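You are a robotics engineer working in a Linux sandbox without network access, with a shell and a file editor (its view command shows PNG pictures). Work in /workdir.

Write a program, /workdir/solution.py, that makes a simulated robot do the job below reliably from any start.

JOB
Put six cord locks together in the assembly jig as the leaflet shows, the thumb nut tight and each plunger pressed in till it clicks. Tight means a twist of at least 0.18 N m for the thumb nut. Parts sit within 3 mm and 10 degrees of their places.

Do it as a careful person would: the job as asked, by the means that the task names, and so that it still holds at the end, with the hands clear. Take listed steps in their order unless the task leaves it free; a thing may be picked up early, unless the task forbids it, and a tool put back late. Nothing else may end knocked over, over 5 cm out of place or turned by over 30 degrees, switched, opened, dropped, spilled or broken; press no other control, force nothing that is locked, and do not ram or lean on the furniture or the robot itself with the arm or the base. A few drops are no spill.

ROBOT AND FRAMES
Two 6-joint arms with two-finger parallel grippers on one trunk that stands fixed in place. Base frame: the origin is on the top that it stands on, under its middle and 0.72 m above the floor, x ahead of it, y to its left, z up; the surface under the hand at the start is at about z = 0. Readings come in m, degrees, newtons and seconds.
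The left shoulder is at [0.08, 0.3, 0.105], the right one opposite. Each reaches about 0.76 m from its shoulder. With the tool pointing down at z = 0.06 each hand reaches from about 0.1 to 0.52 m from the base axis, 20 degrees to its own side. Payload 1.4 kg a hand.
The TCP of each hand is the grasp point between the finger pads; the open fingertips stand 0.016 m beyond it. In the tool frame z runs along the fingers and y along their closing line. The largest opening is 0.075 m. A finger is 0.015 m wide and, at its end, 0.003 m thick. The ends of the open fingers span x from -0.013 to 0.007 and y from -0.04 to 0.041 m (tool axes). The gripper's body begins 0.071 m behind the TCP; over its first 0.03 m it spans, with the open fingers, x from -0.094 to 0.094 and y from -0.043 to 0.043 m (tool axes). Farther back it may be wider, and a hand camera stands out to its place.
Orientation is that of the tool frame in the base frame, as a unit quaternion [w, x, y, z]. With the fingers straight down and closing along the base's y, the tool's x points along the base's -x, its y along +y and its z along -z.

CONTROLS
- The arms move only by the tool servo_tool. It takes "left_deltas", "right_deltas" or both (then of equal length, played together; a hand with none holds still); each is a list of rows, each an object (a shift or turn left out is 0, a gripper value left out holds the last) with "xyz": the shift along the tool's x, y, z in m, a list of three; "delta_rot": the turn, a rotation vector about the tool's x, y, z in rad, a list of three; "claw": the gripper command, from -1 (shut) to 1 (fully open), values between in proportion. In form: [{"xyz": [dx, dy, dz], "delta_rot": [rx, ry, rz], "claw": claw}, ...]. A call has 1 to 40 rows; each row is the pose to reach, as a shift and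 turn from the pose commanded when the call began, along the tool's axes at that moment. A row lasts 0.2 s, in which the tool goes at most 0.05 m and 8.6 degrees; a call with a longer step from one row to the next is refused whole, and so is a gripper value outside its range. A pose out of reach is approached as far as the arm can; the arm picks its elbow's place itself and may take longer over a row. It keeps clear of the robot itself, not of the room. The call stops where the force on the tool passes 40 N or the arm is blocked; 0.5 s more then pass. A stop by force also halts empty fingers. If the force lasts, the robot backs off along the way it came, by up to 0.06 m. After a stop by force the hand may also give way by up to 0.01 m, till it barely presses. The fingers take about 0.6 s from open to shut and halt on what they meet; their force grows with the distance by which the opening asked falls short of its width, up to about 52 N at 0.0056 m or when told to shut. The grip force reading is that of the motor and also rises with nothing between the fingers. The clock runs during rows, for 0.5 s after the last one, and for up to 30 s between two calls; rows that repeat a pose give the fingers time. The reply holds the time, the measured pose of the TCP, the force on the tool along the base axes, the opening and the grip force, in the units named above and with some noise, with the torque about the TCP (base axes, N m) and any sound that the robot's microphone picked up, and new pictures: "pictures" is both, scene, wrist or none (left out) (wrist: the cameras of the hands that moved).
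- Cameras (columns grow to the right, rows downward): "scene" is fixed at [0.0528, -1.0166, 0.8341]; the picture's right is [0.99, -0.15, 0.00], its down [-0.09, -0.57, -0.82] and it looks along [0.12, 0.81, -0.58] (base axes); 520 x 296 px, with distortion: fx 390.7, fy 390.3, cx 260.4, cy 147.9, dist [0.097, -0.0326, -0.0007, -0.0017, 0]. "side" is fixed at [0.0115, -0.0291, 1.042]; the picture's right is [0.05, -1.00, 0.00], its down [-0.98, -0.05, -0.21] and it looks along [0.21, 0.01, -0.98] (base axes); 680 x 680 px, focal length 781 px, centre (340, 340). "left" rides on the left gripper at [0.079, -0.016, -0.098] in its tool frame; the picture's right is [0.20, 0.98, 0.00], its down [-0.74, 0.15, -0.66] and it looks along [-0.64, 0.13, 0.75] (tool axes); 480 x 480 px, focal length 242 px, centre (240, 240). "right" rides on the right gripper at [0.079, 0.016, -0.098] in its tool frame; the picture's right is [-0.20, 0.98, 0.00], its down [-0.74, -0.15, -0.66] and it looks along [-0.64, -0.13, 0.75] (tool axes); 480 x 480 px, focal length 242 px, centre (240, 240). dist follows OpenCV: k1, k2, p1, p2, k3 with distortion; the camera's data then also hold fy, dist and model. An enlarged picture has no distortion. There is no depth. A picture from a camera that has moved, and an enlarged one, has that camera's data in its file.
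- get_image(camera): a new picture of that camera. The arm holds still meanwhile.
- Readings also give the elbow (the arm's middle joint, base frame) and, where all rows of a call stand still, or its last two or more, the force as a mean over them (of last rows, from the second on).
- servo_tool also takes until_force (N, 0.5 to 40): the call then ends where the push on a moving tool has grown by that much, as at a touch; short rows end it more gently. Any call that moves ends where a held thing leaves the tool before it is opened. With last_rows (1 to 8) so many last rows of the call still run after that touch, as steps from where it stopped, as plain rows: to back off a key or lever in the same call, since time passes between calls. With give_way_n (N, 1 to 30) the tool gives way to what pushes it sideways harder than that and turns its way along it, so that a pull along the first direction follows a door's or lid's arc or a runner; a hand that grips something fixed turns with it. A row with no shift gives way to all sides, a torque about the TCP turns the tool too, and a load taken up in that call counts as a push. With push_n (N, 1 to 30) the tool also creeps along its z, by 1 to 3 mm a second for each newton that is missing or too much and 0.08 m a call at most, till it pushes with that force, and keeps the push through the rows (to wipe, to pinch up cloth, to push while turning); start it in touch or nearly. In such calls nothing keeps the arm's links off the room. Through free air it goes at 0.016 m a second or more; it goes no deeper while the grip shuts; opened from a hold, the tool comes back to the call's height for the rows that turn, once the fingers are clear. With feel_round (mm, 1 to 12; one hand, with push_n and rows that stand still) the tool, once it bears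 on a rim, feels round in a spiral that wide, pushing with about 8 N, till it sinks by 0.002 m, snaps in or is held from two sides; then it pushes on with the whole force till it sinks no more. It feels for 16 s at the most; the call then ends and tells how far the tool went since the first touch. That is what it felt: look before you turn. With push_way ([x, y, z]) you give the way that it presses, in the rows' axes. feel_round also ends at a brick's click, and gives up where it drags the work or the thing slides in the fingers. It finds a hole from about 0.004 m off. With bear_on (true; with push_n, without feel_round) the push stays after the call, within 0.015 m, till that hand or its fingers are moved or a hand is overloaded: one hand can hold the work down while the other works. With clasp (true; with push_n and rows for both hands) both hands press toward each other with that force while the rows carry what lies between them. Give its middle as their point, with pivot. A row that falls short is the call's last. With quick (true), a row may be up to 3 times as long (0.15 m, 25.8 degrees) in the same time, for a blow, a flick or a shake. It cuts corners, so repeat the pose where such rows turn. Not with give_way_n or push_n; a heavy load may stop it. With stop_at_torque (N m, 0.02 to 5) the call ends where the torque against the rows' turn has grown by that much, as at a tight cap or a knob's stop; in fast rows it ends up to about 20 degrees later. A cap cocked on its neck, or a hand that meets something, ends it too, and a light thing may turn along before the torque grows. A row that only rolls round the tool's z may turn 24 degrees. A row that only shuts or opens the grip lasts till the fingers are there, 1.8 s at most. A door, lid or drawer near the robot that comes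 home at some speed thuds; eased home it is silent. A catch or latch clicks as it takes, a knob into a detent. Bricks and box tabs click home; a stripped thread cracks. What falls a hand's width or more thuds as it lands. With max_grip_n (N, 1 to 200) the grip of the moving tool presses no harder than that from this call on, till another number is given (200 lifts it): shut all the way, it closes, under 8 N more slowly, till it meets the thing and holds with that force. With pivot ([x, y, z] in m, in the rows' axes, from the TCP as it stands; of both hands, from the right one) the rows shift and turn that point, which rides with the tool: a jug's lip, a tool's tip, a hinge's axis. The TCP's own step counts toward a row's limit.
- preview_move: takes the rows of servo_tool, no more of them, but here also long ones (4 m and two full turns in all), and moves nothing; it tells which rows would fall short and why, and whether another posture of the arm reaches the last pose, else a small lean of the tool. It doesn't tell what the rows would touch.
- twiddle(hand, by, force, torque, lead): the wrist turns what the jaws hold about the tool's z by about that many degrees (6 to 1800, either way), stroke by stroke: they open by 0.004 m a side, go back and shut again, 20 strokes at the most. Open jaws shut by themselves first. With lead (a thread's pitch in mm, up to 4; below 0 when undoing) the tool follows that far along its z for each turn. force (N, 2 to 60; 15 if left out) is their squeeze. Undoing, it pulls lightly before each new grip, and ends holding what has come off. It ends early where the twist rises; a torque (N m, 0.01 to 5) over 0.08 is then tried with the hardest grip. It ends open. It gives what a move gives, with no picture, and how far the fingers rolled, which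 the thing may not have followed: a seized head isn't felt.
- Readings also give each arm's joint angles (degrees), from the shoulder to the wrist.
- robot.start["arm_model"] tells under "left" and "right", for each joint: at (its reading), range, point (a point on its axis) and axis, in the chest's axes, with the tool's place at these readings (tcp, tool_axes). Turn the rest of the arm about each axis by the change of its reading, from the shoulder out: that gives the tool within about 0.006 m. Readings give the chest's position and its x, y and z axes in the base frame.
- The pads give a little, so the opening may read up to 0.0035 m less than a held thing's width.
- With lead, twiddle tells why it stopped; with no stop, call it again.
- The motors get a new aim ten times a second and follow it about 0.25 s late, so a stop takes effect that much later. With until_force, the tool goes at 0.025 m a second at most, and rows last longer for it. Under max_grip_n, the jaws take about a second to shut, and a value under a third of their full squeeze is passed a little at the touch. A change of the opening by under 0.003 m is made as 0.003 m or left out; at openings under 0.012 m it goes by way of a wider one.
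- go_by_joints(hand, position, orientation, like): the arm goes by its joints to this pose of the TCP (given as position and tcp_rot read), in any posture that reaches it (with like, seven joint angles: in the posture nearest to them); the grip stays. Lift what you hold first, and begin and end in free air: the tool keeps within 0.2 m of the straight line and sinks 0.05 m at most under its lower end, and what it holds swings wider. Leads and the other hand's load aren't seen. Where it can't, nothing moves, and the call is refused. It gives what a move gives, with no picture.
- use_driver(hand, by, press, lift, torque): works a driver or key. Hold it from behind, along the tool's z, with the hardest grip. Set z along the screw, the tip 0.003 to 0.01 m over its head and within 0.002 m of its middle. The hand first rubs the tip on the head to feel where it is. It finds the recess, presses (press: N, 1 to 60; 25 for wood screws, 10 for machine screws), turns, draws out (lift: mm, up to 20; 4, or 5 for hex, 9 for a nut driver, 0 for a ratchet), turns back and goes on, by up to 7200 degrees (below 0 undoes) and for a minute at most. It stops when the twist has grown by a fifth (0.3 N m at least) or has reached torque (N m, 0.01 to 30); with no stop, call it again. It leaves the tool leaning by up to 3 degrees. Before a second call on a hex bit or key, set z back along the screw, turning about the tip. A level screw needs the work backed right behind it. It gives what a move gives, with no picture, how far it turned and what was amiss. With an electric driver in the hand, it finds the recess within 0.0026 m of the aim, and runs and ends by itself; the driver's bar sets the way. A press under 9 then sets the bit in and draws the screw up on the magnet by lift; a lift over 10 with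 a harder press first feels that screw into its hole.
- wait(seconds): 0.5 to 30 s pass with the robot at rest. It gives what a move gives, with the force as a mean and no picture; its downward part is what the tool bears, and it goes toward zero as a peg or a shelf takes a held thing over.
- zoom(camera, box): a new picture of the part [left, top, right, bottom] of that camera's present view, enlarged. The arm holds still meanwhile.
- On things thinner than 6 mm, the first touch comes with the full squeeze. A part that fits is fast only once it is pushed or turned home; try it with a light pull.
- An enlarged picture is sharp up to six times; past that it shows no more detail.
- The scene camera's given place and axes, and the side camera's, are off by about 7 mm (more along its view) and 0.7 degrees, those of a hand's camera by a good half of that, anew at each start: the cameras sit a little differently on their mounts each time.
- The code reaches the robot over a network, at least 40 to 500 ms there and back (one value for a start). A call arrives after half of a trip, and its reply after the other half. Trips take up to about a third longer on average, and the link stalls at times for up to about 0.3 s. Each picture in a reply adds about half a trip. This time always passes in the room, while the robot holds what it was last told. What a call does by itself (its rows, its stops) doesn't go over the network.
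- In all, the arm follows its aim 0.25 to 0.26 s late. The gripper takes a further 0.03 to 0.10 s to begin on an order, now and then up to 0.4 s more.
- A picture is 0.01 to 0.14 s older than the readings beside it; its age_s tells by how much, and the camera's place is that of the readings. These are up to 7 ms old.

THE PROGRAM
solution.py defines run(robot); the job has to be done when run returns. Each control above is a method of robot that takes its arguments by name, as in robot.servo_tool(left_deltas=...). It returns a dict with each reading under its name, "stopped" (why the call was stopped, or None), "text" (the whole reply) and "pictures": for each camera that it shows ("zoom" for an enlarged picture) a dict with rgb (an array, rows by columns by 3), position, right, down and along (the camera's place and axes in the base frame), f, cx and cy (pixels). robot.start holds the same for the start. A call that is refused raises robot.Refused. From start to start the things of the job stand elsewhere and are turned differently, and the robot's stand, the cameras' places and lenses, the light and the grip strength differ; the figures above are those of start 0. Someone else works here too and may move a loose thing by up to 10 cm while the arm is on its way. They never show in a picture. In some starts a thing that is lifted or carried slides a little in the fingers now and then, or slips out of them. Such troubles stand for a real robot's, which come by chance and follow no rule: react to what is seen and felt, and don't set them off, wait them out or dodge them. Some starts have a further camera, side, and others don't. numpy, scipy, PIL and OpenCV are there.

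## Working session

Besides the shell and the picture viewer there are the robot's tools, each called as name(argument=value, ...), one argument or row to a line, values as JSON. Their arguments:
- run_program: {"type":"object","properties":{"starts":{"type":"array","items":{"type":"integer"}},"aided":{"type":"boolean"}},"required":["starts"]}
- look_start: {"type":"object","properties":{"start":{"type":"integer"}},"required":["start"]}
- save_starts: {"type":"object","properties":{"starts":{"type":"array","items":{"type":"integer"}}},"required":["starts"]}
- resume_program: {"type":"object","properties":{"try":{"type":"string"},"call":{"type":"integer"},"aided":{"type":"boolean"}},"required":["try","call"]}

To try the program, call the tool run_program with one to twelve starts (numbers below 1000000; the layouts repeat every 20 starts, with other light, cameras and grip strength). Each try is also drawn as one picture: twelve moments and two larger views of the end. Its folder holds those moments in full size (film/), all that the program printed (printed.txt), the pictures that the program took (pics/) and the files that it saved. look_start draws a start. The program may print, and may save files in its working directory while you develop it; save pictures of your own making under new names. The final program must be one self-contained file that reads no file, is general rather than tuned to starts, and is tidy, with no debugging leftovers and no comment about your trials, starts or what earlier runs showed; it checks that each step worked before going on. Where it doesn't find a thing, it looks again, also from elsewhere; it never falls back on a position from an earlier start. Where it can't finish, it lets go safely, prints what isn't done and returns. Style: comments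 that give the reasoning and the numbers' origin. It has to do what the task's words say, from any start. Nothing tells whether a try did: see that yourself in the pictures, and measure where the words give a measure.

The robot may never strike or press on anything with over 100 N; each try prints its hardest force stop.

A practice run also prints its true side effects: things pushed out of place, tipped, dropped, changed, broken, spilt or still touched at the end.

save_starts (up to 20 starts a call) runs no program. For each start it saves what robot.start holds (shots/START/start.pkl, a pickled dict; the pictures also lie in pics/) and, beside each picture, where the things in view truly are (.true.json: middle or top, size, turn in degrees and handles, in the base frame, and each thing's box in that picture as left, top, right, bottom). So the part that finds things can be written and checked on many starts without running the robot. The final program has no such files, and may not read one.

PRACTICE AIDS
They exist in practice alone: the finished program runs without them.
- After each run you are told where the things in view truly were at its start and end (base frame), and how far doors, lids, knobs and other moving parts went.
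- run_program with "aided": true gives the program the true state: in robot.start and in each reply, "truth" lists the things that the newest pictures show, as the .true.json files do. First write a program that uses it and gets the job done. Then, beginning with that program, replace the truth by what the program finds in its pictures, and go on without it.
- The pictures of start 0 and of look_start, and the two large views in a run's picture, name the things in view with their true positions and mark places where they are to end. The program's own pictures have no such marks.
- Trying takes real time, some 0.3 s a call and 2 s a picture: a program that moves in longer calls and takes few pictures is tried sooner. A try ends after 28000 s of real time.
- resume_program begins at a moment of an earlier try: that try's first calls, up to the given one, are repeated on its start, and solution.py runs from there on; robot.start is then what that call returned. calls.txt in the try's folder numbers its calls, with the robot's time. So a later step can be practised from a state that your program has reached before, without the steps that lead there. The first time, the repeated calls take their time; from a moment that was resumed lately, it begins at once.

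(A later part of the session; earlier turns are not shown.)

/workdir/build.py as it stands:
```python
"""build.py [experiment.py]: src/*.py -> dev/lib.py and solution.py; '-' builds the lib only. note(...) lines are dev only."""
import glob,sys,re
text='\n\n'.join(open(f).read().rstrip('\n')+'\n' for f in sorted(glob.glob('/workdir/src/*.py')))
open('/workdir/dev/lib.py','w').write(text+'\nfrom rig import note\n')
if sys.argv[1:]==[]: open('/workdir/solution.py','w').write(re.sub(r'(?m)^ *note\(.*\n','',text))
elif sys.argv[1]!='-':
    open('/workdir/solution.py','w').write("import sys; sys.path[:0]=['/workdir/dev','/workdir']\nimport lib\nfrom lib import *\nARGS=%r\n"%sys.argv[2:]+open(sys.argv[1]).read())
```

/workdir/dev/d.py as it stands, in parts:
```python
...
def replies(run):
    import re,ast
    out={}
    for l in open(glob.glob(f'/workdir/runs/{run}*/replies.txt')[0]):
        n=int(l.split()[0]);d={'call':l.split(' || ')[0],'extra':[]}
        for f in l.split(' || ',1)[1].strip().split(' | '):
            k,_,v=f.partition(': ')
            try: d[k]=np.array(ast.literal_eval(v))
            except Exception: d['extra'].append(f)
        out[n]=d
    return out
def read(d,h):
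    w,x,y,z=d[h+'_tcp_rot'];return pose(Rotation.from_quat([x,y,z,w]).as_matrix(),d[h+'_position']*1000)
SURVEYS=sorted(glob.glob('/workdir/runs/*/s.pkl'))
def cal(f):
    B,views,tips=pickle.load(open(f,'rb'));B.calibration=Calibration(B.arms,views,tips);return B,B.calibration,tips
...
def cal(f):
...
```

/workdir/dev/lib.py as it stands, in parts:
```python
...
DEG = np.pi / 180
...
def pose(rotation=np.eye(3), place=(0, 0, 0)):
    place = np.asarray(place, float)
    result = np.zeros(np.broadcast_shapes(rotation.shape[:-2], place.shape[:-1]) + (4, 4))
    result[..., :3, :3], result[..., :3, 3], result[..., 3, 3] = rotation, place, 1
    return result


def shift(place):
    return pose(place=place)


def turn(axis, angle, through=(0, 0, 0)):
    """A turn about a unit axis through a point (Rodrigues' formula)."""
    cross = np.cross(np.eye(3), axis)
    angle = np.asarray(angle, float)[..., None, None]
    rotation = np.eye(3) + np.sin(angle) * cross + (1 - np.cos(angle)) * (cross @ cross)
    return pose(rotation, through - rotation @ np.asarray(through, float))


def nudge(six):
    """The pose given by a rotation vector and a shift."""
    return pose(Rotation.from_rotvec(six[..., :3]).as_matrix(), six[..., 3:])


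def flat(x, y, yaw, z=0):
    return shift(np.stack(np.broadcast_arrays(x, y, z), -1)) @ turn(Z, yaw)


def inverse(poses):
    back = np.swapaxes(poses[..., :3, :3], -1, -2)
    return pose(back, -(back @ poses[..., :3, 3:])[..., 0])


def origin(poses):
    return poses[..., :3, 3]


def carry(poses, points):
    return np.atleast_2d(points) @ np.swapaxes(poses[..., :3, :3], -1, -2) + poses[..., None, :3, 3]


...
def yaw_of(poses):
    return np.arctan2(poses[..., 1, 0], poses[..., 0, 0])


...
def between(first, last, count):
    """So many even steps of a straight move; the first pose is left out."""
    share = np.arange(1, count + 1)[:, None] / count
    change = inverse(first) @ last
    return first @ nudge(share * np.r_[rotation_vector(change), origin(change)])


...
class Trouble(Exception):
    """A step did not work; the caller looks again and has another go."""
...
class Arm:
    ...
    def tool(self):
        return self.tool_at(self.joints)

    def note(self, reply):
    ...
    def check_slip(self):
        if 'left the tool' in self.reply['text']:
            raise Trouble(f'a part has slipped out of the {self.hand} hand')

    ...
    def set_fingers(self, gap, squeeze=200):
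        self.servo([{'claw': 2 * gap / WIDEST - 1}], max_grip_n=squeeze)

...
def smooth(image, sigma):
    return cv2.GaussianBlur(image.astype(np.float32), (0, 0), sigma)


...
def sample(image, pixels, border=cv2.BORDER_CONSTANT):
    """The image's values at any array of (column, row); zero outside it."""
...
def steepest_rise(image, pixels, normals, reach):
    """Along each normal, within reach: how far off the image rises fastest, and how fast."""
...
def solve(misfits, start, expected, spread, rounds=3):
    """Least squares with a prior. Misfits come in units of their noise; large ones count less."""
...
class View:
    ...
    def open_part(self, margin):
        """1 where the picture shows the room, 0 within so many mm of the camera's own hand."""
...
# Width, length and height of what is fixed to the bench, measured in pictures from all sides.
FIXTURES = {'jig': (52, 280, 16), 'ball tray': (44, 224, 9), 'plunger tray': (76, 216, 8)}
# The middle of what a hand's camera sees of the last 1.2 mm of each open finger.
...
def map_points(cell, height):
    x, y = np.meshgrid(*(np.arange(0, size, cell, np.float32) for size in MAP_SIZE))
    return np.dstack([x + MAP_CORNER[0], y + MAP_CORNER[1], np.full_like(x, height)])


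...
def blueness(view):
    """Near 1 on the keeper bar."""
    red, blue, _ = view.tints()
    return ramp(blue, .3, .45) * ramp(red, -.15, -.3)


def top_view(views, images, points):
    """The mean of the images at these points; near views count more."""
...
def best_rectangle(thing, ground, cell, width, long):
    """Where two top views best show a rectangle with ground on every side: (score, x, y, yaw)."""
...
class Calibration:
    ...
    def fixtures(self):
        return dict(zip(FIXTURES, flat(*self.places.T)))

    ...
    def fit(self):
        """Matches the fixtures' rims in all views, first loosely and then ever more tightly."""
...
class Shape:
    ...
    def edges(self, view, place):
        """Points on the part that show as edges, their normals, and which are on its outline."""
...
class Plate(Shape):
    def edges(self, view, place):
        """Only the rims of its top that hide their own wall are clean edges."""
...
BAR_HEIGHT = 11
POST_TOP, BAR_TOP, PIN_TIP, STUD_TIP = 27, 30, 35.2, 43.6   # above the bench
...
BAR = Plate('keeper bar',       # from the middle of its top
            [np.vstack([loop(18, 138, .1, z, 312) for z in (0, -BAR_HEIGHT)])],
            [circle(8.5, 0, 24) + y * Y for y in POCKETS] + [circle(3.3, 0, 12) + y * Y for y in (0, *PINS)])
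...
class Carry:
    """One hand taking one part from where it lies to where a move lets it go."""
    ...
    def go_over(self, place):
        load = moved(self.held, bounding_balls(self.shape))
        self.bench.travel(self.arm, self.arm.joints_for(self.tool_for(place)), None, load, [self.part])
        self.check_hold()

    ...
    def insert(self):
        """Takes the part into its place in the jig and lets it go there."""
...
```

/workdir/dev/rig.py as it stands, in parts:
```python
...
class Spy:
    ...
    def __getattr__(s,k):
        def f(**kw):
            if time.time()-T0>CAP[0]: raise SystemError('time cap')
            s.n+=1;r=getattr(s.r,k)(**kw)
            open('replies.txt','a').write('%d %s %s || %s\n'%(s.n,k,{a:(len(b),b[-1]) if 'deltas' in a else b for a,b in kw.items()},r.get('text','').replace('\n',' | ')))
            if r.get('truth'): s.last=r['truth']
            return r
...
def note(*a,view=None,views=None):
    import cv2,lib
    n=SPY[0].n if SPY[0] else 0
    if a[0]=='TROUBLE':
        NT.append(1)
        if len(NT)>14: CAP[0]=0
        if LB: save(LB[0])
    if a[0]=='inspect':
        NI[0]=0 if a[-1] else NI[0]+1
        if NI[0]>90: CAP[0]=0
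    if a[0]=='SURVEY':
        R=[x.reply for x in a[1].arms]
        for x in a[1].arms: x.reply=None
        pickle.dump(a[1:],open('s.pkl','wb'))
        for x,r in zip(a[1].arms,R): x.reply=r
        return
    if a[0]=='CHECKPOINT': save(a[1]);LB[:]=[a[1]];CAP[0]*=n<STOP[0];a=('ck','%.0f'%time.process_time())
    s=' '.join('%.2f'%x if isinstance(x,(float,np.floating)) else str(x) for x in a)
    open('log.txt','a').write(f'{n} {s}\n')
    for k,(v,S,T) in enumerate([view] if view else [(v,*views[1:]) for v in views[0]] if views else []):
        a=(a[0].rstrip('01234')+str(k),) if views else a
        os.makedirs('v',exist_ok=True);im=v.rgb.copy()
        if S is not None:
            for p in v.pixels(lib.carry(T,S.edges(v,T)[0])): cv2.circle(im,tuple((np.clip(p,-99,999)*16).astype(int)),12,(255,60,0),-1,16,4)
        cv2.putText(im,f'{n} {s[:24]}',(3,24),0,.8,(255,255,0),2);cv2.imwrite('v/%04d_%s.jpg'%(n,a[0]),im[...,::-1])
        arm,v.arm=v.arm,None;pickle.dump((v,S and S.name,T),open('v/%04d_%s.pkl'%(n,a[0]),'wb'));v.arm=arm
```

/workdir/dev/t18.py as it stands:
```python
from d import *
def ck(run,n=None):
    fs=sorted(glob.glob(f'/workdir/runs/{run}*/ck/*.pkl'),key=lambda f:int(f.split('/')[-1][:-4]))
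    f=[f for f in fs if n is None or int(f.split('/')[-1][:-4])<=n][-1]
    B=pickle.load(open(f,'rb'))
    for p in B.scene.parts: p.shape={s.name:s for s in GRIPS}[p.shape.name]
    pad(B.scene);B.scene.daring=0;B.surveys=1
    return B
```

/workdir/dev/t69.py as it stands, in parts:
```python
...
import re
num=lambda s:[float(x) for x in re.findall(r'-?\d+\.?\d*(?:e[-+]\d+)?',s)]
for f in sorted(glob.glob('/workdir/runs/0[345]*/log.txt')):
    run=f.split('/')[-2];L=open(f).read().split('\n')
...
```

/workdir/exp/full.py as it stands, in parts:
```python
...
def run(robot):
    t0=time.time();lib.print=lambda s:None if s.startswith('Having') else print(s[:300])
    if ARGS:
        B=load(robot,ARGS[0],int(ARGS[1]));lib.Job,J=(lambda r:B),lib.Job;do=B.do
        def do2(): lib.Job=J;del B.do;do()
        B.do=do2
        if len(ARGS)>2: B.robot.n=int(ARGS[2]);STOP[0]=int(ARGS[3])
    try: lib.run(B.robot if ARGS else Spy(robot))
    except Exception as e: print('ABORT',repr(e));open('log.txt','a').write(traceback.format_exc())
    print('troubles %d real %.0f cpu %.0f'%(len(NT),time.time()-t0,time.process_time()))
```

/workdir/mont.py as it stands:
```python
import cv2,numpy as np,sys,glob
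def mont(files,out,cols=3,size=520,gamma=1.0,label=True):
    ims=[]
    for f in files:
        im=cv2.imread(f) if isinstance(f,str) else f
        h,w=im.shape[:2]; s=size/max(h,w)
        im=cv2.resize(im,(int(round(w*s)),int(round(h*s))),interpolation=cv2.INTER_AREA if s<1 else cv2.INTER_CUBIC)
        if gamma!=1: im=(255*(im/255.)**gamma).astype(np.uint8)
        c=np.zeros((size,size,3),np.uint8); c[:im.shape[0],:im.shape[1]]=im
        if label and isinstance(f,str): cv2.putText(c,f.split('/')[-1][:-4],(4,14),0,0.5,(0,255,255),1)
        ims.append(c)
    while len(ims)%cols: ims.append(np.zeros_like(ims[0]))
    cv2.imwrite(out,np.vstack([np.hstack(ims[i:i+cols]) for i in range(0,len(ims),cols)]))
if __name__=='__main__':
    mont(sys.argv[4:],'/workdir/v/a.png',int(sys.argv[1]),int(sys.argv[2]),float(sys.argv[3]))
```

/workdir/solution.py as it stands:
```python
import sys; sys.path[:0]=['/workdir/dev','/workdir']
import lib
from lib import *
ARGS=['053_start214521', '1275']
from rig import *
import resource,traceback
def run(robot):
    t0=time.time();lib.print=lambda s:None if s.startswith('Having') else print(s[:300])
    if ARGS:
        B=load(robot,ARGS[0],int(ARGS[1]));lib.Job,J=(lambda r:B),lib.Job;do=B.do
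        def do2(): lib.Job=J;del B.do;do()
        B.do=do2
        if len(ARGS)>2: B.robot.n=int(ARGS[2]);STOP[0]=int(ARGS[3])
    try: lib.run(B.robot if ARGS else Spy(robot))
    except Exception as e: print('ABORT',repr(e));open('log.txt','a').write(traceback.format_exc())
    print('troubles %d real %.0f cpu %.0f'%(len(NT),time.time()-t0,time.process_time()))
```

```bash
cd /workdir && python3 build.py && cd dev && cat > t75.py <<'E'
from d import *
import re,collections
num=lambda s:[float(x) for x in re.findall(r'-?\d+\.?\d*(?:e[-+]\d+)?',s)]
N=collections.Counter()
for f in sorted(glob.glob('/workdir/runs/0[345]*/log.txt')):
    run=f.split('/')[-2];L=[l for l in open(f).read().split('\n') if l[:1].isdigit()]
    slips=[int(l.split()[0]) for l in open(f[:-7]+'replies.txt') if 'left the tool' in l]
    moves=[l for l in L if ' move ' in l]
    for m in moves: N[m.split()[2]]+=1
    R=slips and replies(run)
    for n in slips:
        m=[m for m in moves if int(m.split()[0])<n]
        if not m: continue
        m=m[-1];dn=[int(l.split()[0]) for l in L if ' down ' in l and int(l.split()[0])<n][-1]
        nxt=[l for l in L if ' inspect ' in l and int(l.split()[0])>n and m.split()[2] in l][:1]
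        h='left' if 'left_d' in R[n]['call'] else 'right'
        print(run,n,'+%d'%(n-dn),' '.join(m.split()[2:7])[:34],R[n].get(h+'_position'),'->',nxt and nxt[0].split("',")[1][:48])
print(N)
E
python3 t75.py
```

```text
035_start206 828 +6 plunger [165.83 154.51 6.05] 30.30 [0.29 0.29 0.12] ->  array([199.84, 251.6 ,   5.83]), np.float64(79.
036_start216 657 +2 spring [ 497.08 -199.11 5. [ 0.5  -0.19  0.05] ->  array([ 496.62, -196.49,    5.  ]), np.float64(
042_start228 191 +1 ball [ 326.08 -111.31 10.2 [ 0.32 -0.11  0.04] ->  array([ 329.71, -112.54,   11.73]), np.float64(
042_start228 229 +2 ball [ 187.36 -148.4 10.2 [ 0.18 -0.14  0.05] ->  array([ 184.13, -150.95,   10.2 ]), np.float64(
042_start228 257 +2 ball [ 184.13 -150.95 10.2 [ 0.18 -0.15  0.05] ->  array([ 185.54, -149.49,   10.2 ]), np.float64(
042_start228 315 +2 ball [ 329.56 -111.53 10.2 [ 0.33 -0.11  0.05] ->  array([329.73, -92.71,  11.03]), np.float64(98.
042_start228 476 +1 ball [ 208.37 -159.68 11.52] [ 0.22 -0.16  0.03] ->  array([ 194.95, -160.86,   12.  ]), np.float64(
042_start231 920 +5 plunger [214.11 138.95 6.05] 21.34 [0.17 0.1  0.05] ->  array([173.53,  85.54,   6.05]), np.float64(84.
044_start230 748 +5 spring [174.58 356.44 5. ] [0.27 0.28 0.19] ->  array([207.09, 312.04,   3.5 ]), np.float64(89.
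047_start227 398 +2 keeper bar [439.62 136.39 5.5 [0.44 0.15 0.04] -> []
047_start239 365 +4 thumb nut [ 219.45 -190.99 [ 0.26 -0.23  0.18] ->  array([ 153.63, -235.71,    8.  ]), np.float64(
047_start239 617 +3 spring [471.54 15.49 5. ] [ 0.33 -0.01  0.07] ->  array([385.3 ,  23.04,   3.5 ]), np.float64(89.
047_start243 1315 +3 plunger [138.94 100.31 10.6 ] [ 0.23 -0.01  0.08] ->  array([212.91,  20.87,   5.83]), np.float64(79.
047_start245 326 +3 keeper bar [432. 216. 5.5] [0.43 0.22 0.06] -> []
047_start245 701 +2 spring [491.4 -85.59 5. ] [ 0.49 -0.08  0.05] ->  array([493.95, -88.46,   5.  ]), np.float64(0.0
050_start3016 676 +2 spring [ 497.64 -197.65 5. [ 0.5  -0.2   0.04] ->  array([ 498.39, -195.73,    5.  ]), np.float64(
052_start4007 738 +16 spring [ 434.04 -225.43 5. [0.26 0.08 0.05] -> []
052_start4011 757 +2 spring [468.52 4.12 5. ] [ 0.49 -0.02  0.06] ->  array([470.8 ,   2.89,   5.  ]), np.float64(0.0
052_start4011 786 +3 spring [470.8 2.89 5. ] [ 0.22 -0.03  0.07] ->  array([196.14, -45.82,   3.5 ]), np.float64(89.
053_start114004 582 +4 thumb nut [461.41 -93.95 8. [ 0.21 -0.    0.05] ->  array([191.85,  -4.73,  12.99]), np.float64(89.
053_start114004 1014 +4 spring [482.92 -43.07 5. ] [0.32 0.14 0.11] ->  array([501.7,  53.4,   3.5]), np.float64(89.0),
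053_start214521 947 +2 plunger [ 299.92 -200.16 5.83] [ 0.31 -0.18  0.04] ->  array([ 300.94, -202.63,    5.83]), np.float64(
053_start214521 963 +1 plunger [ 300.94 -202.63 5.83] [ 0.32 -0.19  0.03] ->  array([ 307.58, -210.47,    5.83]), np.float64(
053_start225005 386 +3 thumb nut [194.72 44.19 8. [0.2  0.04 0.06] ->  array([208.91,  -1.89,   8.  ]), np.float64(0.0
053_start325622 389 +4 thumb nut [ 130.89 -101.22 [ 0.17 -0.06  0.06] ->  array([162.19,  29.82,   8.  ]), np.float64(0.0
053_start770018 1178 +3 plunger [ 94.56 -106.12 6.05] [ 0.1  -0.08  0.09] ->  array([120.14, -60.21,   5.83]), np.float64(79.
Counter({'plunger': 1494, 'ball': 746, 'spring': 667, 'thumb': 167, 'keeper': 100})
```

```bash
cd /workdir && python3 - <<'E'
import sys;sys.path.insert(0,'dev');from ed import sub,cut
sub('k_','''def find_bar(views):
    blue = top_view(views, map(blueness, views), map_points(2, BAR_HEIGHT))
    score, *place = best_rectangle(blue, 1 - blue, 2, *np.ptp(BAR.points, axis=0)[:2])
    if score < .2:
        raise Trouble("the keeper bar isn't to be seen")
    return flat(*place, BAR_HEIGHT)
''','''def fit_bar(views, blues, place, reach):
    """Moves the bar's pose so that its rims lie on the edges within so many pixels, in all views."""
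    matches = []
    for view, blue in zip(views, blues):
        points, normals, _ = BAR.edges(view, place)
        pixels = view.pixels(carry(place, points))
        offsets, rise = steepest_rise(-smooth(blue, reach / 8), pixels, normals, reach)
        seen = pixels + offsets[:, None] * normals
        good = (rise > .8 / (reach + 8)) & (sample(view.open_part(3), seen) == 1)
        good &= (abs(points[:, :2]) > [17, 137]).any(1)
        matches.append((view, points[good], seen[good], normals[good]))

    def misfits(six):
        return np.concatenate([((view.pixels(carry(place @ nudge(six), points)) - seen) * normals).sum(1)
                               for view, points, seen, normals in matches]) / (reach / 4)

    return place @ nudge(solve(misfits, np.zeros(6), np.zeros(6), np.r_[[10 * DEG] * 3, 10, 10, 10], 5))


def find_bar(views):
    """It mostly lies flat on the bench, but after a fall it may lie aslant on other things."""
    blues, found = [blueness(view) for view in views], []
    for height in (BAR_HEIGHT, BAR_TOP):
        blue = top_view(views, blues, map_points(2, height))
        found.append((*best_rectangle(blue, 1 - blue, 2, *np.ptp(BAR.points, axis=0)[:2]), height))
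    if max(found)[0] < .2:
        raise Trouble("the keeper bar isn't to be seen")
    place = flat(*max(found)[1:])
    for reach in (24, 16, 12, 8, 5, 3):
        place = fit_bar(views, blues, place, reach)
    note('barfit', np.array(found)[:, 0], origin(place), place[2, :2] / DEG, yaw_of(place) / DEG)
    if carry(place, BAR.points)[:, 2].max() < BAR_HEIGHT + 3:
        return flat(*place[:2, 3], yaw_of(place), BAR_HEIGHT)
    return place
''')
E
python3 build.py - && cd dev && cat > t76.py <<'E'
from t18 import *
lib.note=lambda *a,**k:a[0]=='barfit' and print(*a[1:4],round(a[4],1),end=' ')
for f in sorted(glob.glob('/workdir/runs/05[23]*/s.pkl'))[int(sys.argv[1])::2]:
    B,C,tips=cal(f);C.fit();t=time.time();p=find_bar(C.views);print(p[2,3],round(time.time()-t,1),[l[:60] for l in open(f[:-5]+'log.txt') if 'move keeper' in l][0].split('bar')[1][:22],flush=True)
E
(python3 t76.py 0 > /tmp/a.txt &); python3 t76.py 1; cat /tmp/a.txt
```

```text
[0.58 0.37] [386.28  99.04   9.43] [ 0.21 -0.06] -0.0 11.0 3.0  [386.  100.    5.5] 3
[0.49 0.35] [454.93 130.38   8.98] [2.04 0.05] -4.3 11.0 2.6  [454.79 130.69   5.5 
[0.48 0.31] [456.14  65.32   9.29] [-2.12  0.03] 3.0 11.0 3.0  [454.83  65.24   5.5 
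[0.53 0.43] [477.27 297.     8.65] [ 0.51 -0.01] 2.9 11.0 3.0  [476.85 294.71   5.5 
[0.61 0.38] [392.05 100.69   9.12] [-1.04 -0.14] 0.1 11.0 2.9  [392.  100.    5.5] 3
[0.52 0.36] [387.6  150.2    9.47] [-0.14 -0.  ] 0.8 11.0 3.0  [388.  150.    5.5] 2
[0.56 0.46] [435.95 251.37   9.2 ] [0.94 0.14] 0.1 11.0 2.9  [436.  252.    5.5] 2
[0.56 0.4 ] [433.31 214.52   9.1 ] [-0.71 -0.14] -1.0 11.0 3.0  [433.66 214.05   5.5 
[0.49 0.36] [440.88 159.35   9.93] [-0.53  0.31] -6.1 11.0 2.8  [441.61 159.98   5.5 
[0.54 0.39] [441.74 141.99   8.83] [0.64 0.03] -0.4 11.0 3.0  [442.  142.    5.5] 3
[0.53 0.38] [398.93 127.99   9.62] [0.23 0.01] -2.0 11.0 2.8  [398.86 127.95   5.5 
[0.54 0.39] [435.66 184.59   9.63] [-0.93 -0.04] 0.7 11.0 2.7  [436.  184.    5.5] 3
[0.58 0.4 ] [435.74 184.79   9.  ] [ 0.59 -0.08] 0.7 11.0 3.0  [436.  184.    5.5] 3
[0.51 0.36] [372.15 212.87   9.13] [-0.24 -0.22] -3.2 11.0 2.7  [371.19 211.52   5.5 
[0.54 0.38] [445.29 138.8    9.01] [0.8  0.04] -1.5 11.0 2.9  [445.66 137.71   5.5 
[0.51 0.39] [439.41 136.72  10.29] [-2.16  0.4 ] -1.4 11.0 2.8  [439.61 135.87   5.5 
[0.5  0.37] [421.49 146.88   9.78] [-0.32  0.1 ] 0.2 11.0 2.9  [422.  146.    5.5] 3
[0.54 0.38] [437.55 151.14   9.16] [-1.84  0.17] 0.8 11.0 2.9  [436.  152.    5.5] 3
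[0.58 0.4 ] [387.1   99.44   9.41] [-0.59  0.09] 0.0 11.0 3.0  [386.  100.    5.5] 3
[0.54 0.37] [372.3  212.89   8.95] [-1.28 -0.35] -3.2 11.0 3.1  [371.19 211.52   5.5 
[0.49 0.33] [455.64 129.36   9.96] [-1.56 -0.13] -4.5 11.0 3.0  [454.64 128.69   5.5 
[0.55 0.46] [440.9  245.4    9.64] [-0.02  0.07] -0.2 11.0 3.2  [440.  246.    5.5] 3
[0.5  0.35] [435.01 175.38   9.47] [-1.92  0.02] 2.2 11.0 2.7  [433.44 176.08   5.5 
[0.56 0.38] [413.81 107.91   9.26] [-0.11 -0.  ] -2.5 11.0 3.0  [413.79 107.14   5.5 
```

```bash
cd /workdir && python3 - <<'E'
import sys;sys.path.insert(0,'dev');from ed import sub,cut
sub('k_','''    note('barfit',''','''    place = shift(1.7 * Z) @ place      # the full blue ends a little inside the far rims
    note('barfit',''')
E
cat build.py; cat > exp/drop.py <<'E'
from rig import *
import resource,traceback
def run(robot):
    t0=time.time();lib.print=lambda s:None if s.startswith('Having') else print(s[:300])
    start=int(os.getcwd().split('start')[-1]);rng=np.random.default_rng(start)
    left=dict([{'keeper bar':2,'thumb nut':2,'spring':1,'plunger':1},{'spring':3,'plunger':1},{'plunger':4},{'ball':3,'thumb nut':1}][start//20%4])
    pick=lib.Carry.pick;last=[None]
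    def pick2(s):
        pick(s);S=s.scene
        if not left.get(s.shape.name) or not s.move.last or s.part.failures>=1 and s.shape.name not in('keeper bar','thumb nut'): return
        for k in range(30):
            name=rng.choice(['jig','jig','ball tray','plunger tray']);w,l,h=lib.FIXTURES[name]
            p=lib.carry(S.fixtures[name],[rng.uniform(-w/2-5,w/2+5),rng.uniform(-l/2,l/2),0])[0];p[2]=rng.uniform(58,75) if name=='jig' else rng.uniform(35,60)
            T=lib.pose(s.move.release[:3,:3],p)
            if s.shape is lib.BAR: T=lib.between(s.arm.tool@s.held,s.move.release,20)[rng.integers(3,19)];T[2,3]=rng.uniform(62,75);T=T@lib.turn(lib.Z,rng.uniform(-.3,.3))
            try: s.go_over(T)
            except lib.Trouble as e:
                if 'slipped' in str(e): raise
                continue
            left[s.shape.name]-=1;note('DROP',s.shape.name,name,lib.origin(T),lib.carry(lib.inverse(S.fixtures[name]),lib.origin(T))[0]);NT.clear()
            s.arm.set_fingers(s.arm.gap+8);s.arm.set_fingers(0,20)
            raise lib.Trouble('dropped for practice')
    lib.Carry.pick=pick2
    try: lib.run(Spy(robot))
    except Exception as e: print('ABORT',repr(e));open('log.txt','a').write(traceback.format_exc() if 'time cap' not in repr(e) else '')
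    print('left',sum(left.values()),'real %.0f cpu %.0f'%(time.time()-t0,time.process_time()))
E
sed -i 's/if NI\[0\]>90/if NI[0]>400/' dev/rig.py; sed -i "s/write(traceback.format_exc())/write(traceback.format_exc() if 'time cap' not in repr(e) else '')/" exp/full.py; python3 build.py exp/drop.py; python3 -c "print([(s,s%20,s//20%4) for s in (5040,5042,5045,5048,5061,5063,5066,5087,5089,5090,5111,5112)])"
```

```text
"""build.py [experiment.py]: src/*.py -> dev/lib.py and solution.py; '-' builds the lib only. note(...) lines are dev only."""
import glob,sys,re
text='\n\n'.join(open(f).read().rstrip('\n')+'\n' for f in sorted(glob.glob('/workdir/src/*.py')))
open('/workdir/dev/lib.py','w').write(text+'\nfrom rig import note\n')
if sys.argv[1:]==[]: open('/workdir/solution.py','w').write(re.sub(r'(?m)^ *note\(.*\n','',text))
elif sys.argv[1]!='-':
    open('/workdir/solution.py','w').write("import sys; sys.path[:0]=['/workdir/dev','/workdir']\nimport lib\nfrom lib import *\nARGS=%r\n"%sys.argv[2:]+open(sys.argv[1]).read())
[(5040, 0, 0), (5042, 2, 0), (5045, 5, 0), (5048, 8, 0), (5061, 1, 1), (5063, 3, 1), (5066, 6, 1), (5087, 7, 2), (5089, 9, 2), (5090, 10, 2), (5111, 11, 3), (5112, 12, 3)]
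```

```bash
cd /workdir && ls && wc -l src/*.py solution.py && cat exp/drop.py && df -h . | tail -1
```

```text
build.py
dev
exp
lg
mem.txt
mont.py
pics
runs
sc
shots
solution.py
src
src_bak_032
src_bak_035
src_bak_042
src_bak_044
src_bak_048
src_bak_052
start0
v
    19 src/a_head.py
   125 src/b_geometry.py
    55 src/c_body.py
   226 src/d_arm.py
   113 src/e_view.py
   242 src/f_calib.py
   121 src/g_shapes.py
   249 src/h_parts.py
   220 src/i_scene.py
   279 src/j_plan.py
   231 src/k_bench.py
   217 src/l_hands.py
   342 src/m_job.py
    30 solution.py
  2469 total
from rig import *
import resource,traceback
def run(robot):
    t0=time.time();lib.print=lambda s:None if s.startswith('Having') else print(s[:300])
    start=int(os.getcwd().split('start')[-1]);rng=np.random.default_rng(start)
    left=dict([{'keeper bar':2,'thumb nut':2,'spring':1,'plunger':1},{'spring':3,'plunger':1},{'plunger':4},{'ball':3,'thumb nut':1}][start//20%4])
    pick=lib.Carry.pick;last=[None]
    def pick2(s):
        pick(s);S=s.scene
        if not left.get(s.shape.name) or not s.move.last or s.part.failures>=1 and s.shape.name not in('keeper bar','thumb nut'): return
        for k in range(30):
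            name=rng.choice(['jig','jig','ball tray','plunger tray']);w,l,h=lib.FIXTURES[name]
            p=lib.carry(S.fixtures[name],[rng.uniform(-w/2-5,w/2+5),rng.uniform(-l/2,l/2),0])[0];p[2]=rng.uniform(58,75) if name=='jig' else rng.uniform(35,60)
            T=lib.pose(s.move.release[:3,:3],p)
            if s.shape is lib.BAR: T=lib.between(s.arm.tool@s.held,s.move.release,20)[rng.integers(3,19)];T[2,3]=rng.uniform(62,75);T=T@lib.turn(lib.Z,rng.uniform(-.3,.3))
            try: s.go_over(T)
            except lib.Trouble as e:
                if 'slipped' in str(e): raise
                continue
            left[s.shape.name]-=1;note('DROP',s.shape.name,name,lib.origin(T),lib.carry(lib.inverse(S.fixtures[name]),lib.origin(T))[0]);NT.clear()
            s.arm.set_fingers(s.arm.gap+8);s.arm.set_fingers(0,20)
            raise lib.Trouble('dropped for practice')
    lib.Carry.pick=pick2
    try: lib.run(Spy(robot))
    except Exception as e: print('ABORT',repr(e));open('log.txt','a').write(traceback.format_exc() if 'time cap' not in repr(e) else '')
    print('left',sum(left.values()),'real %.0f cpu %.0f'%(time.time()-t0,time.process_time()))
/dev/vda        252G   42G   40G  52% /
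```

```bash
cd /workdir && cat src/a_head.py src/b_geometry.py src/c_body.py src/d_arm.py
```

```text
"""Puts six ball cord locks together in the assembly jig, in the order of the leaflet:
balls, keeper bar, thumb nut, springs, plungers.

Lengths are in mm and angles in rad; metres appear only in calls to the robot. A pose is a
4 x 4 matrix, and most functions take whole stacks of them. The bench top is z = 0.
"""
import itertools
import re
from collections import namedtuple
from contextlib import suppress
from functools import cache

import cv2
import numpy as np
from scipy.ndimage import gaussian_filter1d
from scipy.spatial.transform import Rotation

DEG = np.pi / 180
X, Y, Z = np.eye(3)
# ---------------------------------------------------------------------------------------------
# Geometry
# ---------------------------------------------------------------------------------------------

def pose(rotation=np.eye(3), place=(0, 0, 0)):
    place = np.asarray(place, float)
    result = np.zeros(np.broadcast_shapes(rotation.shape[:-2], place.shape[:-1]) + (4, 4))
    result[..., :3, :3], result[..., :3, 3], result[..., 3, 3] = rotation, place, 1
    return result


def shift(place):
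    return pose(place=place)


def turn(axis, angle, through=(0, 0, 0)):
    """A turn about a unit axis through a point (Rodrigues' formula)."""
    cross = np.cross(np.eye(3), axis)
    angle = np.asarray(angle, float)[..., None, None]
    rotation = np.eye(3) + np.sin(angle) * cross + (1 - np.cos(angle)) * (cross @ cross)
    return pose(rotation, through - rotation @ np.asarray(through, float))


def nudge(six):
    """The pose given by a rotation vector and a shift."""
    return pose(Rotation.from_rotvec(six[..., :3]).as_matrix(), six[..., 3:])


def flat(x, y, yaw, z=0):
    return shift(np.stack(np.broadcast_arrays(x, y, z), -1)) @ turn(Z, yaw)


def inverse(poses):
    back = np.swapaxes(poses[..., :3, :3], -1, -2)
    return pose(back, -(back @ poses[..., :3, 3:])[..., 0])


def origin(poses):
    return poses[..., :3, 3]


def carry(poses, points):
    return np.atleast_2d(points) @ np.swapaxes(poses[..., :3, :3], -1, -2) + poses[..., None, :3, 3]


def rotation_vector(poses):
    return Rotation.from_matrix(poses[..., :3, :3]).as_rotvec()


def yaw_of(poses):
    return np.arctan2(poses[..., 1, 0], poses[..., 0, 0])


def tilt_of(poses):
    return np.arccos(np.clip(poses[..., 2, 2], -1, 1))


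def length(vectors):
    return np.sqrt(np.einsum('...i,...i', vectors, vectors))


def unit(vectors):
    return vectors / np.maximum(length(vectors), 1e-12)[..., None]


def grid(*axes):
    """All combinations of the values, one flat array for each axis."""
    return [a.ravel() for a in np.meshgrid(*axes, indexing='ij')]


def between(first, last, count):
    """So many even steps of a straight move; the first pose is left out."""
    share = np.arange(1, count + 1)[:, None] / count
    change = inverse(first) @ last
    return first @ nudge(share * np.r_[rotation_vector(change), origin(change)])


# The arm with all joints at zero, seen from its foot (from robot.start["arm_model"]): yaw, three
# pitch joints, the wrist's side swing and the roll. The limits lie 2 degrees inside the ranges,
# but the shoulder leans back only half way: nothing looks behind the robot.
SIDE = {'left': 1, 'right': -1}
JOINT_AXES = np.array([Z, Y, Y, Y, X, Z])
JOINT_POINTS = np.array([[0, 0, 0], [20, 0, 105], [20, 0, 369],
                         [265, 0, 429], [265, 0, 355], [265, 0, 355.]])
TOOL_DOWN = pose(np.diag([-1., 1, -1]))
TOOL_AT_ZERO = shift([221, 0, 188.75]) @ TOOL_DOWN
LOWEST = np.array([-148, -44, -88, -178, -88, -118]) * DEG
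HIGHEST = np.array([148, 118, 85, -2, 88, 118]) * DEG


def link_poses(joints):
    """How each of the six links has moved from its place at zero."""
    turns = [turn(axis, joints[..., k], JOINT_POINTS[k]) for k, axis in enumerate(JOINT_AXES)]
    return list(itertools.accumulate(turns, np.matmul))


def forward(joints):
    return link_poses(joints)[-1] @ TOOL_AT_ZERO


def backward(tools):
    """Joint angles (elbow up) for tool poses seen from the arm's foot; NaN where out of reach."""
    wrist = carry(tools @ inverse(TOOL_AT_ZERO), JOINT_POINTS[4])[..., 0, :]
    yaw = np.arctan2(wrist[..., 1], wrist[..., 0])
    rest = turn(Z, -yaw) @ tools @ TOOL_DOWN
    pitch = np.arctan2(rest[..., 0, 2], rest[..., 2, 2])
    swing = -np.arcsin(np.clip(rest[..., 1, 2], -1, 1))
    roll = np.arctan2(rest[..., 1, 0], rest[..., 1, 1])
    upper, fore, drop = np.diff(JOINT_POINTS[1:5], axis=0)
    out = length(wrist[..., :2]) - JOINT_POINTS[1, 0] - drop[2] * np.sin(pitch)
    up = wrist[..., 2] - JOINT_POINTS[1, 2] - drop[2] * np.cos(pitch)
    a, b = length(upper), length(fore)
    cosine = (out ** 2 + up ** 2 - a * a - b * b) / (2 * a * b)
    bend = np.arccos(np.where(abs(cosine) <= 1, cosine, np.nan))
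    shoulder = np.arctan2(out, up) - np.arctan2(b * np.sin(bend), a + b * np.cos(bend))
    elbow = bend - np.arctan2(fore[0], fore[2])
    return np.stack([yaw, shoulder, elbow, pitch - shoulder - elbow, swing, roll], -1)


def joint_room(joints):
    """How far the nearest joint is from its limit, or the elbow from straight (at -76 degrees).
    A wall can stand 195 mm beside an arm, so its bulky elbow leans out by 110 mm at most."""
    room = np.minimum(joints - LOWEST, HIGHEST - joints).min(-1)
    lean = (264 * np.sin(-joints[..., 1]) - 20) * abs(np.sin(joints[..., 0]))
    return np.nan_to_num(np.min([room, (joints[..., 2] + 76 * DEG) / 5, (110 - lean) / 264], 0), nan=-1)
# ---------------------------------------------------------------------------------------------
# The robot's shape, as balls (x, y, z, radius) that were laid over enlarged pictures of it
# ---------------------------------------------------------------------------------------------

TIP = 16            # the fingertips stand this far beyond the TCP
TIP_HALF = 6.5      # half the width of a finger's end
WIDEST = 75


def beads(first, last, radius):
    """A row of overlapping balls."""
    count = int(length(np.subtract(last, first)) / max(1.3 * radius, 2.5)) + 2
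    return np.c_[np.linspace(first, last, count), np.full(count, radius)]


def moved(poses, balls):
    centres = carry(poses, balls[:, :3])
    return np.concatenate([centres, np.broadcast_to(balls[:, 3:], centres.shape[:-1] + (1,))], -1)


def separation(some, others):
    """The narrowest gap between two sets of balls."""
    apart = length(some[..., :, None, :3] - others[..., None, :, :3])
    return (apart - some[..., :, None, 3] - others[..., None, :, 3]).min((-1, -2))


def finger_shape():
    """A wedge: straight on the camera's side, slanting at 43 degrees to a heel on the other."""
    rows = []
    for back in (1.4, 3.5, 6, 9, 12, 16, 20, 25, 31, 38, 47, 56, 66):
        radius = np.interp(back, [0, 23, 66], [1.4, 3.3, 13])
        heel = -TIP_HALF - back * np.tan(43 * DEG) + 1.37 * radius
        rows.append(beads([TIP_HALF - radius, radius, TIP - back], [heel, radius, TIP - back],
                          radius))
    return np.vstack(rows + [beads([-95, 6, -54], [-95, 18, -54], 6)])


FINGER = finger_shape()
UPPER_ARM = np.vstack([beads([0, 0, 0], [0, 0, 45], 48), beads([20, 0, 105], [20, 0, 369], 42)])
FOREARM = beads([45, 0, 415], [265, 0, 429], 40)
WRIST = beads([265, 0, 355], [312, 0, 355], 40)


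def fingers(gap):
    one = FINGER + [0, gap / 2, 0, 0]
    return np.vstack([one, one * [1, -1, 1, 1]])


def palm():
    slides = [beads([x, -32, -70], [x, 32, -70], 21) for x in (-80, -56, -32, -8)]
    return np.vstack(slides + [beads([-44, 0, -105], [-44, 0, -166], 35)])


def camera_stalk(side):
    return np.vstack([beads([-10, 0, -115], [70, -15 * side, -112], 9), [88, -17 * side, -108, 21]])
# ---------------------------------------------------------------------------------------------
# One arm: where it truly is, how it moves, what its camera sees
# ---------------------------------------------------------------------------------------------

class Trouble(Exception):
    """A step did not work; the caller looks again and has another go."""

    def __init__(self, what, gravity=1):
        super().__init__(what)
        self.gravity = gravity      # how much patience it uses up


# What separates the true arm from its readings, as expected values and spreads. In order: the
# foot's tilt and shift, the joints' zeros, their sag per N m of the arm's own weight, the fingers'
# shift from the wrist, and the camera's tilt and shift on its mount.
FOOT, ZEROS, SAG, HAND, MOUNT = slice(0, 6), slice(6, 12), slice(12, 18), slice(18, 21), slice(21, 27)
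USUAL_ERRORS = np.r_[np.zeros(12), np.array([0, .045, .04, .5, 1.2, 0]) * DEG, np.zeros(9)]
ERROR_SPREAD = np.r_[[DEG] * 3, [3] * 3, np.array([.5, .6, .6, 2.5, 2.5, 2.5]) * DEG,
                     np.array([.01, .035, .06, .35, .7, .01]) * DEG, [1.5] * 3, [DEG] * 3, 4, 4, 8]
GIVE = np.array([.15, .15, .15, 2.8, 2.8, 2.8]) * DEG   # per N m, from the readings while pressing
YAW_PLAY = .14 * DEG    # the first joint's backlash either way, which no reading shows
# Rough masses (kg) and their places for links 2 to 6; the sag figures take up their scale.
LINK_MASSES = [(1.47, [20, 0, 237]), (.98, [140, 0, 420]), (.47, [300, 0, 375]),
               (.4, [265, 0, 350]), (.6, [265, 0, 270])]
PARKED = np.array([8, -20, 15, -15, 0, 0]) * DEG
PICTURE = 480       # pixels along each side of a hand camera's picture


def camera_pose(picture):
    axes = Rotation.from_matrix(np.c_[picture['right'], picture['down'], picture['along']])
    return pose(axes.as_matrix(), np.array(picture['position']) * 1000)


def weight_torques(joints):
    links = link_poses(joints)
    torques, load, moment = np.zeros_like(joints), 0, 0
    for k in range(5, 0, -1):
        mass, place = LINK_MASSES[k - 1]
        load, moment = load + mass, moment + mass * carry(links[k], place)[..., 0, :]
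        lever = moment - load * carry(links[k], JOINT_POINTS[k])[..., 0, :]
        axis = links[k][..., :3, :3] @ JOINT_AXES[k]
        torques[..., k] = 9.81e-3 * (axis[..., 1] * lever[..., 0] - axis[..., 0] * lever[..., 1])
    return torques


def give_under_push(joints):
    """How far each joint gives way for each newton that pushes the fingertips up. They lie 44 mm
    off the soft wrist's axis, so a plain push down would swing them aside."""
    steps = np.eye(6) * 1e-3
    return GIVE * carry(forward(joints + steps) - forward(joints), TIP * Z)[:, 0, 2]


class Arm:
    def __init__(self, robot, hand):
        self.robot, self.hand, self.side = robot, hand, SIDE[hand]
        s = self.side
        self.mirror = np.array([s, 1, 1, 1, s, s])
        self.foot = shift([60, 300 * s, 0])
        self.mounts = []                    # the camera's pose on the hand, by each reply with a picture
        self.errors = USUAL_ERRORS.copy()
        self.refused, self.bumps = [], []   # postures that the robot turned down, or was stopped in
        self.lag = np.zeros(3)              # what the short moves since the last long one fell short by
        self.heard_click = False
        picture = robot.start['pictures'][hand]
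        self.focal, self.mat = picture['f'], mat_tints(picture['rgb'])
        self.note(robot.start)
        self.aim = self.read    # where the last command would bring a free hand, as read

    # -- true poses from readings, and back --

    def tool_at(self, joints, errors=None):
        errors = self.errors if errors is None else errors
        true = joints + errors[ZEROS] + errors[SAG] * weight_torques(joints)
        return self.foot @ nudge(errors[FOOT]) @ forward(true) @ shift(errors[HAND])

    def joints_for(self, tools):
        foot, hand = self.foot @ nudge(self.errors[FOOT]), shift(self.errors[HAND])
        true = backward(inverse(foot) @ tools @ inverse(hand)) - self.errors[ZEROS]
        return true - self.errors[SAG] * weight_torques(true)

    def mount(self, errors=None):
        return self.given_mount @ nudge((self.errors if errors is None else errors)[MOUNT])

    @property
    def tool(self):
        return self.tool_at(self.joints)

    def note(self, reply):
        self.reply = reply
        w, x, y, z = reply[self.hand + '_tcp_rot']
        self.read = pose(Rotation.from_quat([x, y, z, w]).as_matrix(),
                         np.array(reply[self.hand + '_position']) * 1000)
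        self.joints = backward(inverse(self.foot) @ self.read)
        self.gap = reply[self.hand + '_finger_gap'] * 1000
        self.force = reply[self.hand + '_contact_force'][2]     # upward, and about the upright
        self.twist = reply[self.hand + '_wrist_torque'][2]
        text = reply.get('text', '')
        self.stopped = reply.get('stopped') or 'out of reach' in text
        self.heard_click |= bool(re.search('heard:.*(snap|click)', text))
        if picture := reply.get('pictures', {}).get(self.hand):
            self.mounts.append(inverse(self.read) @ camera_pose(picture))
            mean = np.mean(self.mounts, 0)      # a single reading is rounded to about 0.2 mm
            self.given_mount = pose(Rotation.from_matrix(mean[:3, :3]).as_matrix(), origin(mean))

    # -- moving --

    def rows(self, path):
        steps = inverse(self.aim) @ self.foot @ forward(path)
        spins = rotation_vector(steps)
        for before, spin in zip(spins, spins[1:]):
            if length(spin - before) > np.pi:       # past half a turn it goes on the same way round
                spin -= 2 * np.pi * unit(spin)
        return [{'xyz': (origin(step) / 1000).tolist(), 'delta_rot': spin.tolist()}
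                for step, spin in zip(steps, spins)]

    def servo(self, rows, **options):
        try:
            self.note(self.robot.servo_tool(**{self.hand + '_deltas': rows}, **options))
        except self.robot.Refused as refusal:
            raise Trouble(f'a move was refused: {refusal}') from refusal

    def send(self, path, gap=None, **options):
        """Plays rows of joint angles. The aim follows the command, touching or not."""
        rows = self.rows(path)
        if gap is not None:
            rows[-1]['claw'] = 2 * gap / WIDEST - 1
        self.servo(rows, **options)
        self.aim = self.read if self.stopped else self.foot @ forward(path[-1])

    def allows(self, path):
        """Near its own body the robot has the last word; what it turns down is remembered."""
        if body_room(self, path).min() > SURELY_CLEAR:
            return True
        path = path[::-(len(path) // 40 + 1)][::-1]
        answer = self.robot.preview_move(**{self.hand + '_deltas': self.rows(path)})['text']
        if short := re.search(r'fall short: row (\d+)', answer):
            self.refused.append(path[int(short[1]) - 1])
        return not short

    def allows_posture(self, joints):
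        parked = PARKED * self.mirror
        way = np.vstack([np.linspace(self.joints, parked, 9)[1:], np.linspace(parked, joints, 25)[1:]])
        if body_room(self, joints[None])[0] > SURELY_CLEAR or self.allows(way):
            return True
        self.refused.append(joints)
        return False

    def check_slip(self):
        if 'left the tool' in self.reply['text']:
            raise Trouble(f'a part has slipped out of the {self.hand} hand')

    def follow(self, path, gap=None, **options):
        """Goes through free air. Calls are kept short, so that none turns by half a turn."""
        pieces = np.array_split(path, (len(path) + 19) // 20)
        self.lag = np.zeros(3)
        for piece in pieces:
            came = np.vstack([self.joints, piece])
            self.send(piece, **(dict(options, gap=gap) if piece is pieces[-1] else {}))
            self.check_slip()
            if self.stopped or length(origin(self.aim) - origin(self.read)) > 12:
                self.bumps.append(self.joints)
                aimed = backward(inverse(self.foot) @ self.aim)
                note('held', origin(self.aim) - origin(self.read), self.reply['text'][:300])
                self.send(came[abs(came[1:] - aimed).max(1).argmin()::-1])
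                self.aim = self.read
                raise Trouble(f'the {self.hand} arm was held up', 3)
            self.aim = self.read

    def reach(self, tool, gap=None, step=12):
        """A short straight move. It goes by the difference from the reading, so that it also takes
        out what the soft joints have left undone. If that adds up, the hand is pressing on something.
        A lift is given more leeway, since a stretched arm overshoots by up to 7 mm."""
        change, leeway = inverse(self.tool) @ tool, 12 if (tool - self.tool)[2, 3] > 10 else 6
        count = 1 + int(max(length(origin(change)) / step, length(rotation_vector(change)) / (6 * DEG)))
        path = self.joints_for(between(self.tool, tool, count))
        if joint_room(path).min() < -DEG or not self.allows(path):
            raise Trouble(f"the {self.hand} arm can't get there")
        self.send(path, gap)
        self.check_slip()
        self.lag += origin(self.aim) - origin(self.read)
        self.aim = self.read
        note('lag', self.lag)
        if self.stopped or length(self.lag) > leeway:
            if not self.stopped:
                self.aim = shift(self.lag) @ self.read
            self.lag = np.zeros(3)
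            raise Trouble(f'something is in the way of the {self.hand} hand')

    def ease(self):
        """Stops pressing."""
        self.aim, self.lag = shift(self.lag) @ self.read, np.zeros(3)
        self.send(self.joints[None])

    def close_in(self, tool, attempt):
        """Each new aim scatters the hand by half a millimetre, so later corrections go part way."""
        self.reach(between(self.tool, tool, min(attempt + 1, 2))[0])

    def settle(self, tool, within):
        for attempt in range(5):
            if length(origin(self.tool) - origin(tool)) > within:
                self.close_in(tool, attempt)

    def set_fingers(self, gap, squeeze=200):
        self.servo([{'claw': 2 * gap / WIDEST - 1}], max_grip_n=squeeze)

    def view(self, box=None):
        """A new picture, or an enlarged part of one."""
        if box is None:
            return View(self, self.robot.get_image(camera=self.hand)['pictures'][self.hand])
        return View(self, self.robot.zoom(camera=self.hand, box=box)['pictures']['zoom'])

    def close_up(self, point, across=0):
        """An enlarged picture (six times at most) that shows so many mm around a point."""
        x, y, z = carry(inverse(self.tool @ self.mount()), point)[0]
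        size = int(np.clip(across * self.focal * length(np.array([x, y, z])) / z ** 2, PICTURE / 6, PICTURE))
        left, top = np.clip(self.focal * np.array([x, y]) / z + (PICTURE - size) / 2, 0, PICTURE - size)
        return self.view(box=[int(left), int(top), int(left) + size, int(top) + size])


def joint_steps(first, last):
    """Rows from one posture to another, eased at both ends and within 50 mm and 8.6 degrees."""
    tools = forward(np.linspace(first, last, 13))
    shifted = length(np.diff(origin(tools), axis=0)).max() / 45
    turned = length(rotation_vector(inverse(tools[:-1]) @ tools[1:])).max() / (7.8 * DEG)
    speeds = np.r_[.2, .5, np.ones(int(12 * max(shifted, turned))), .5, .2, .05]
    return first + np.cumsum(speeds)[:, None] / speeds.sum() * (last - first)
```

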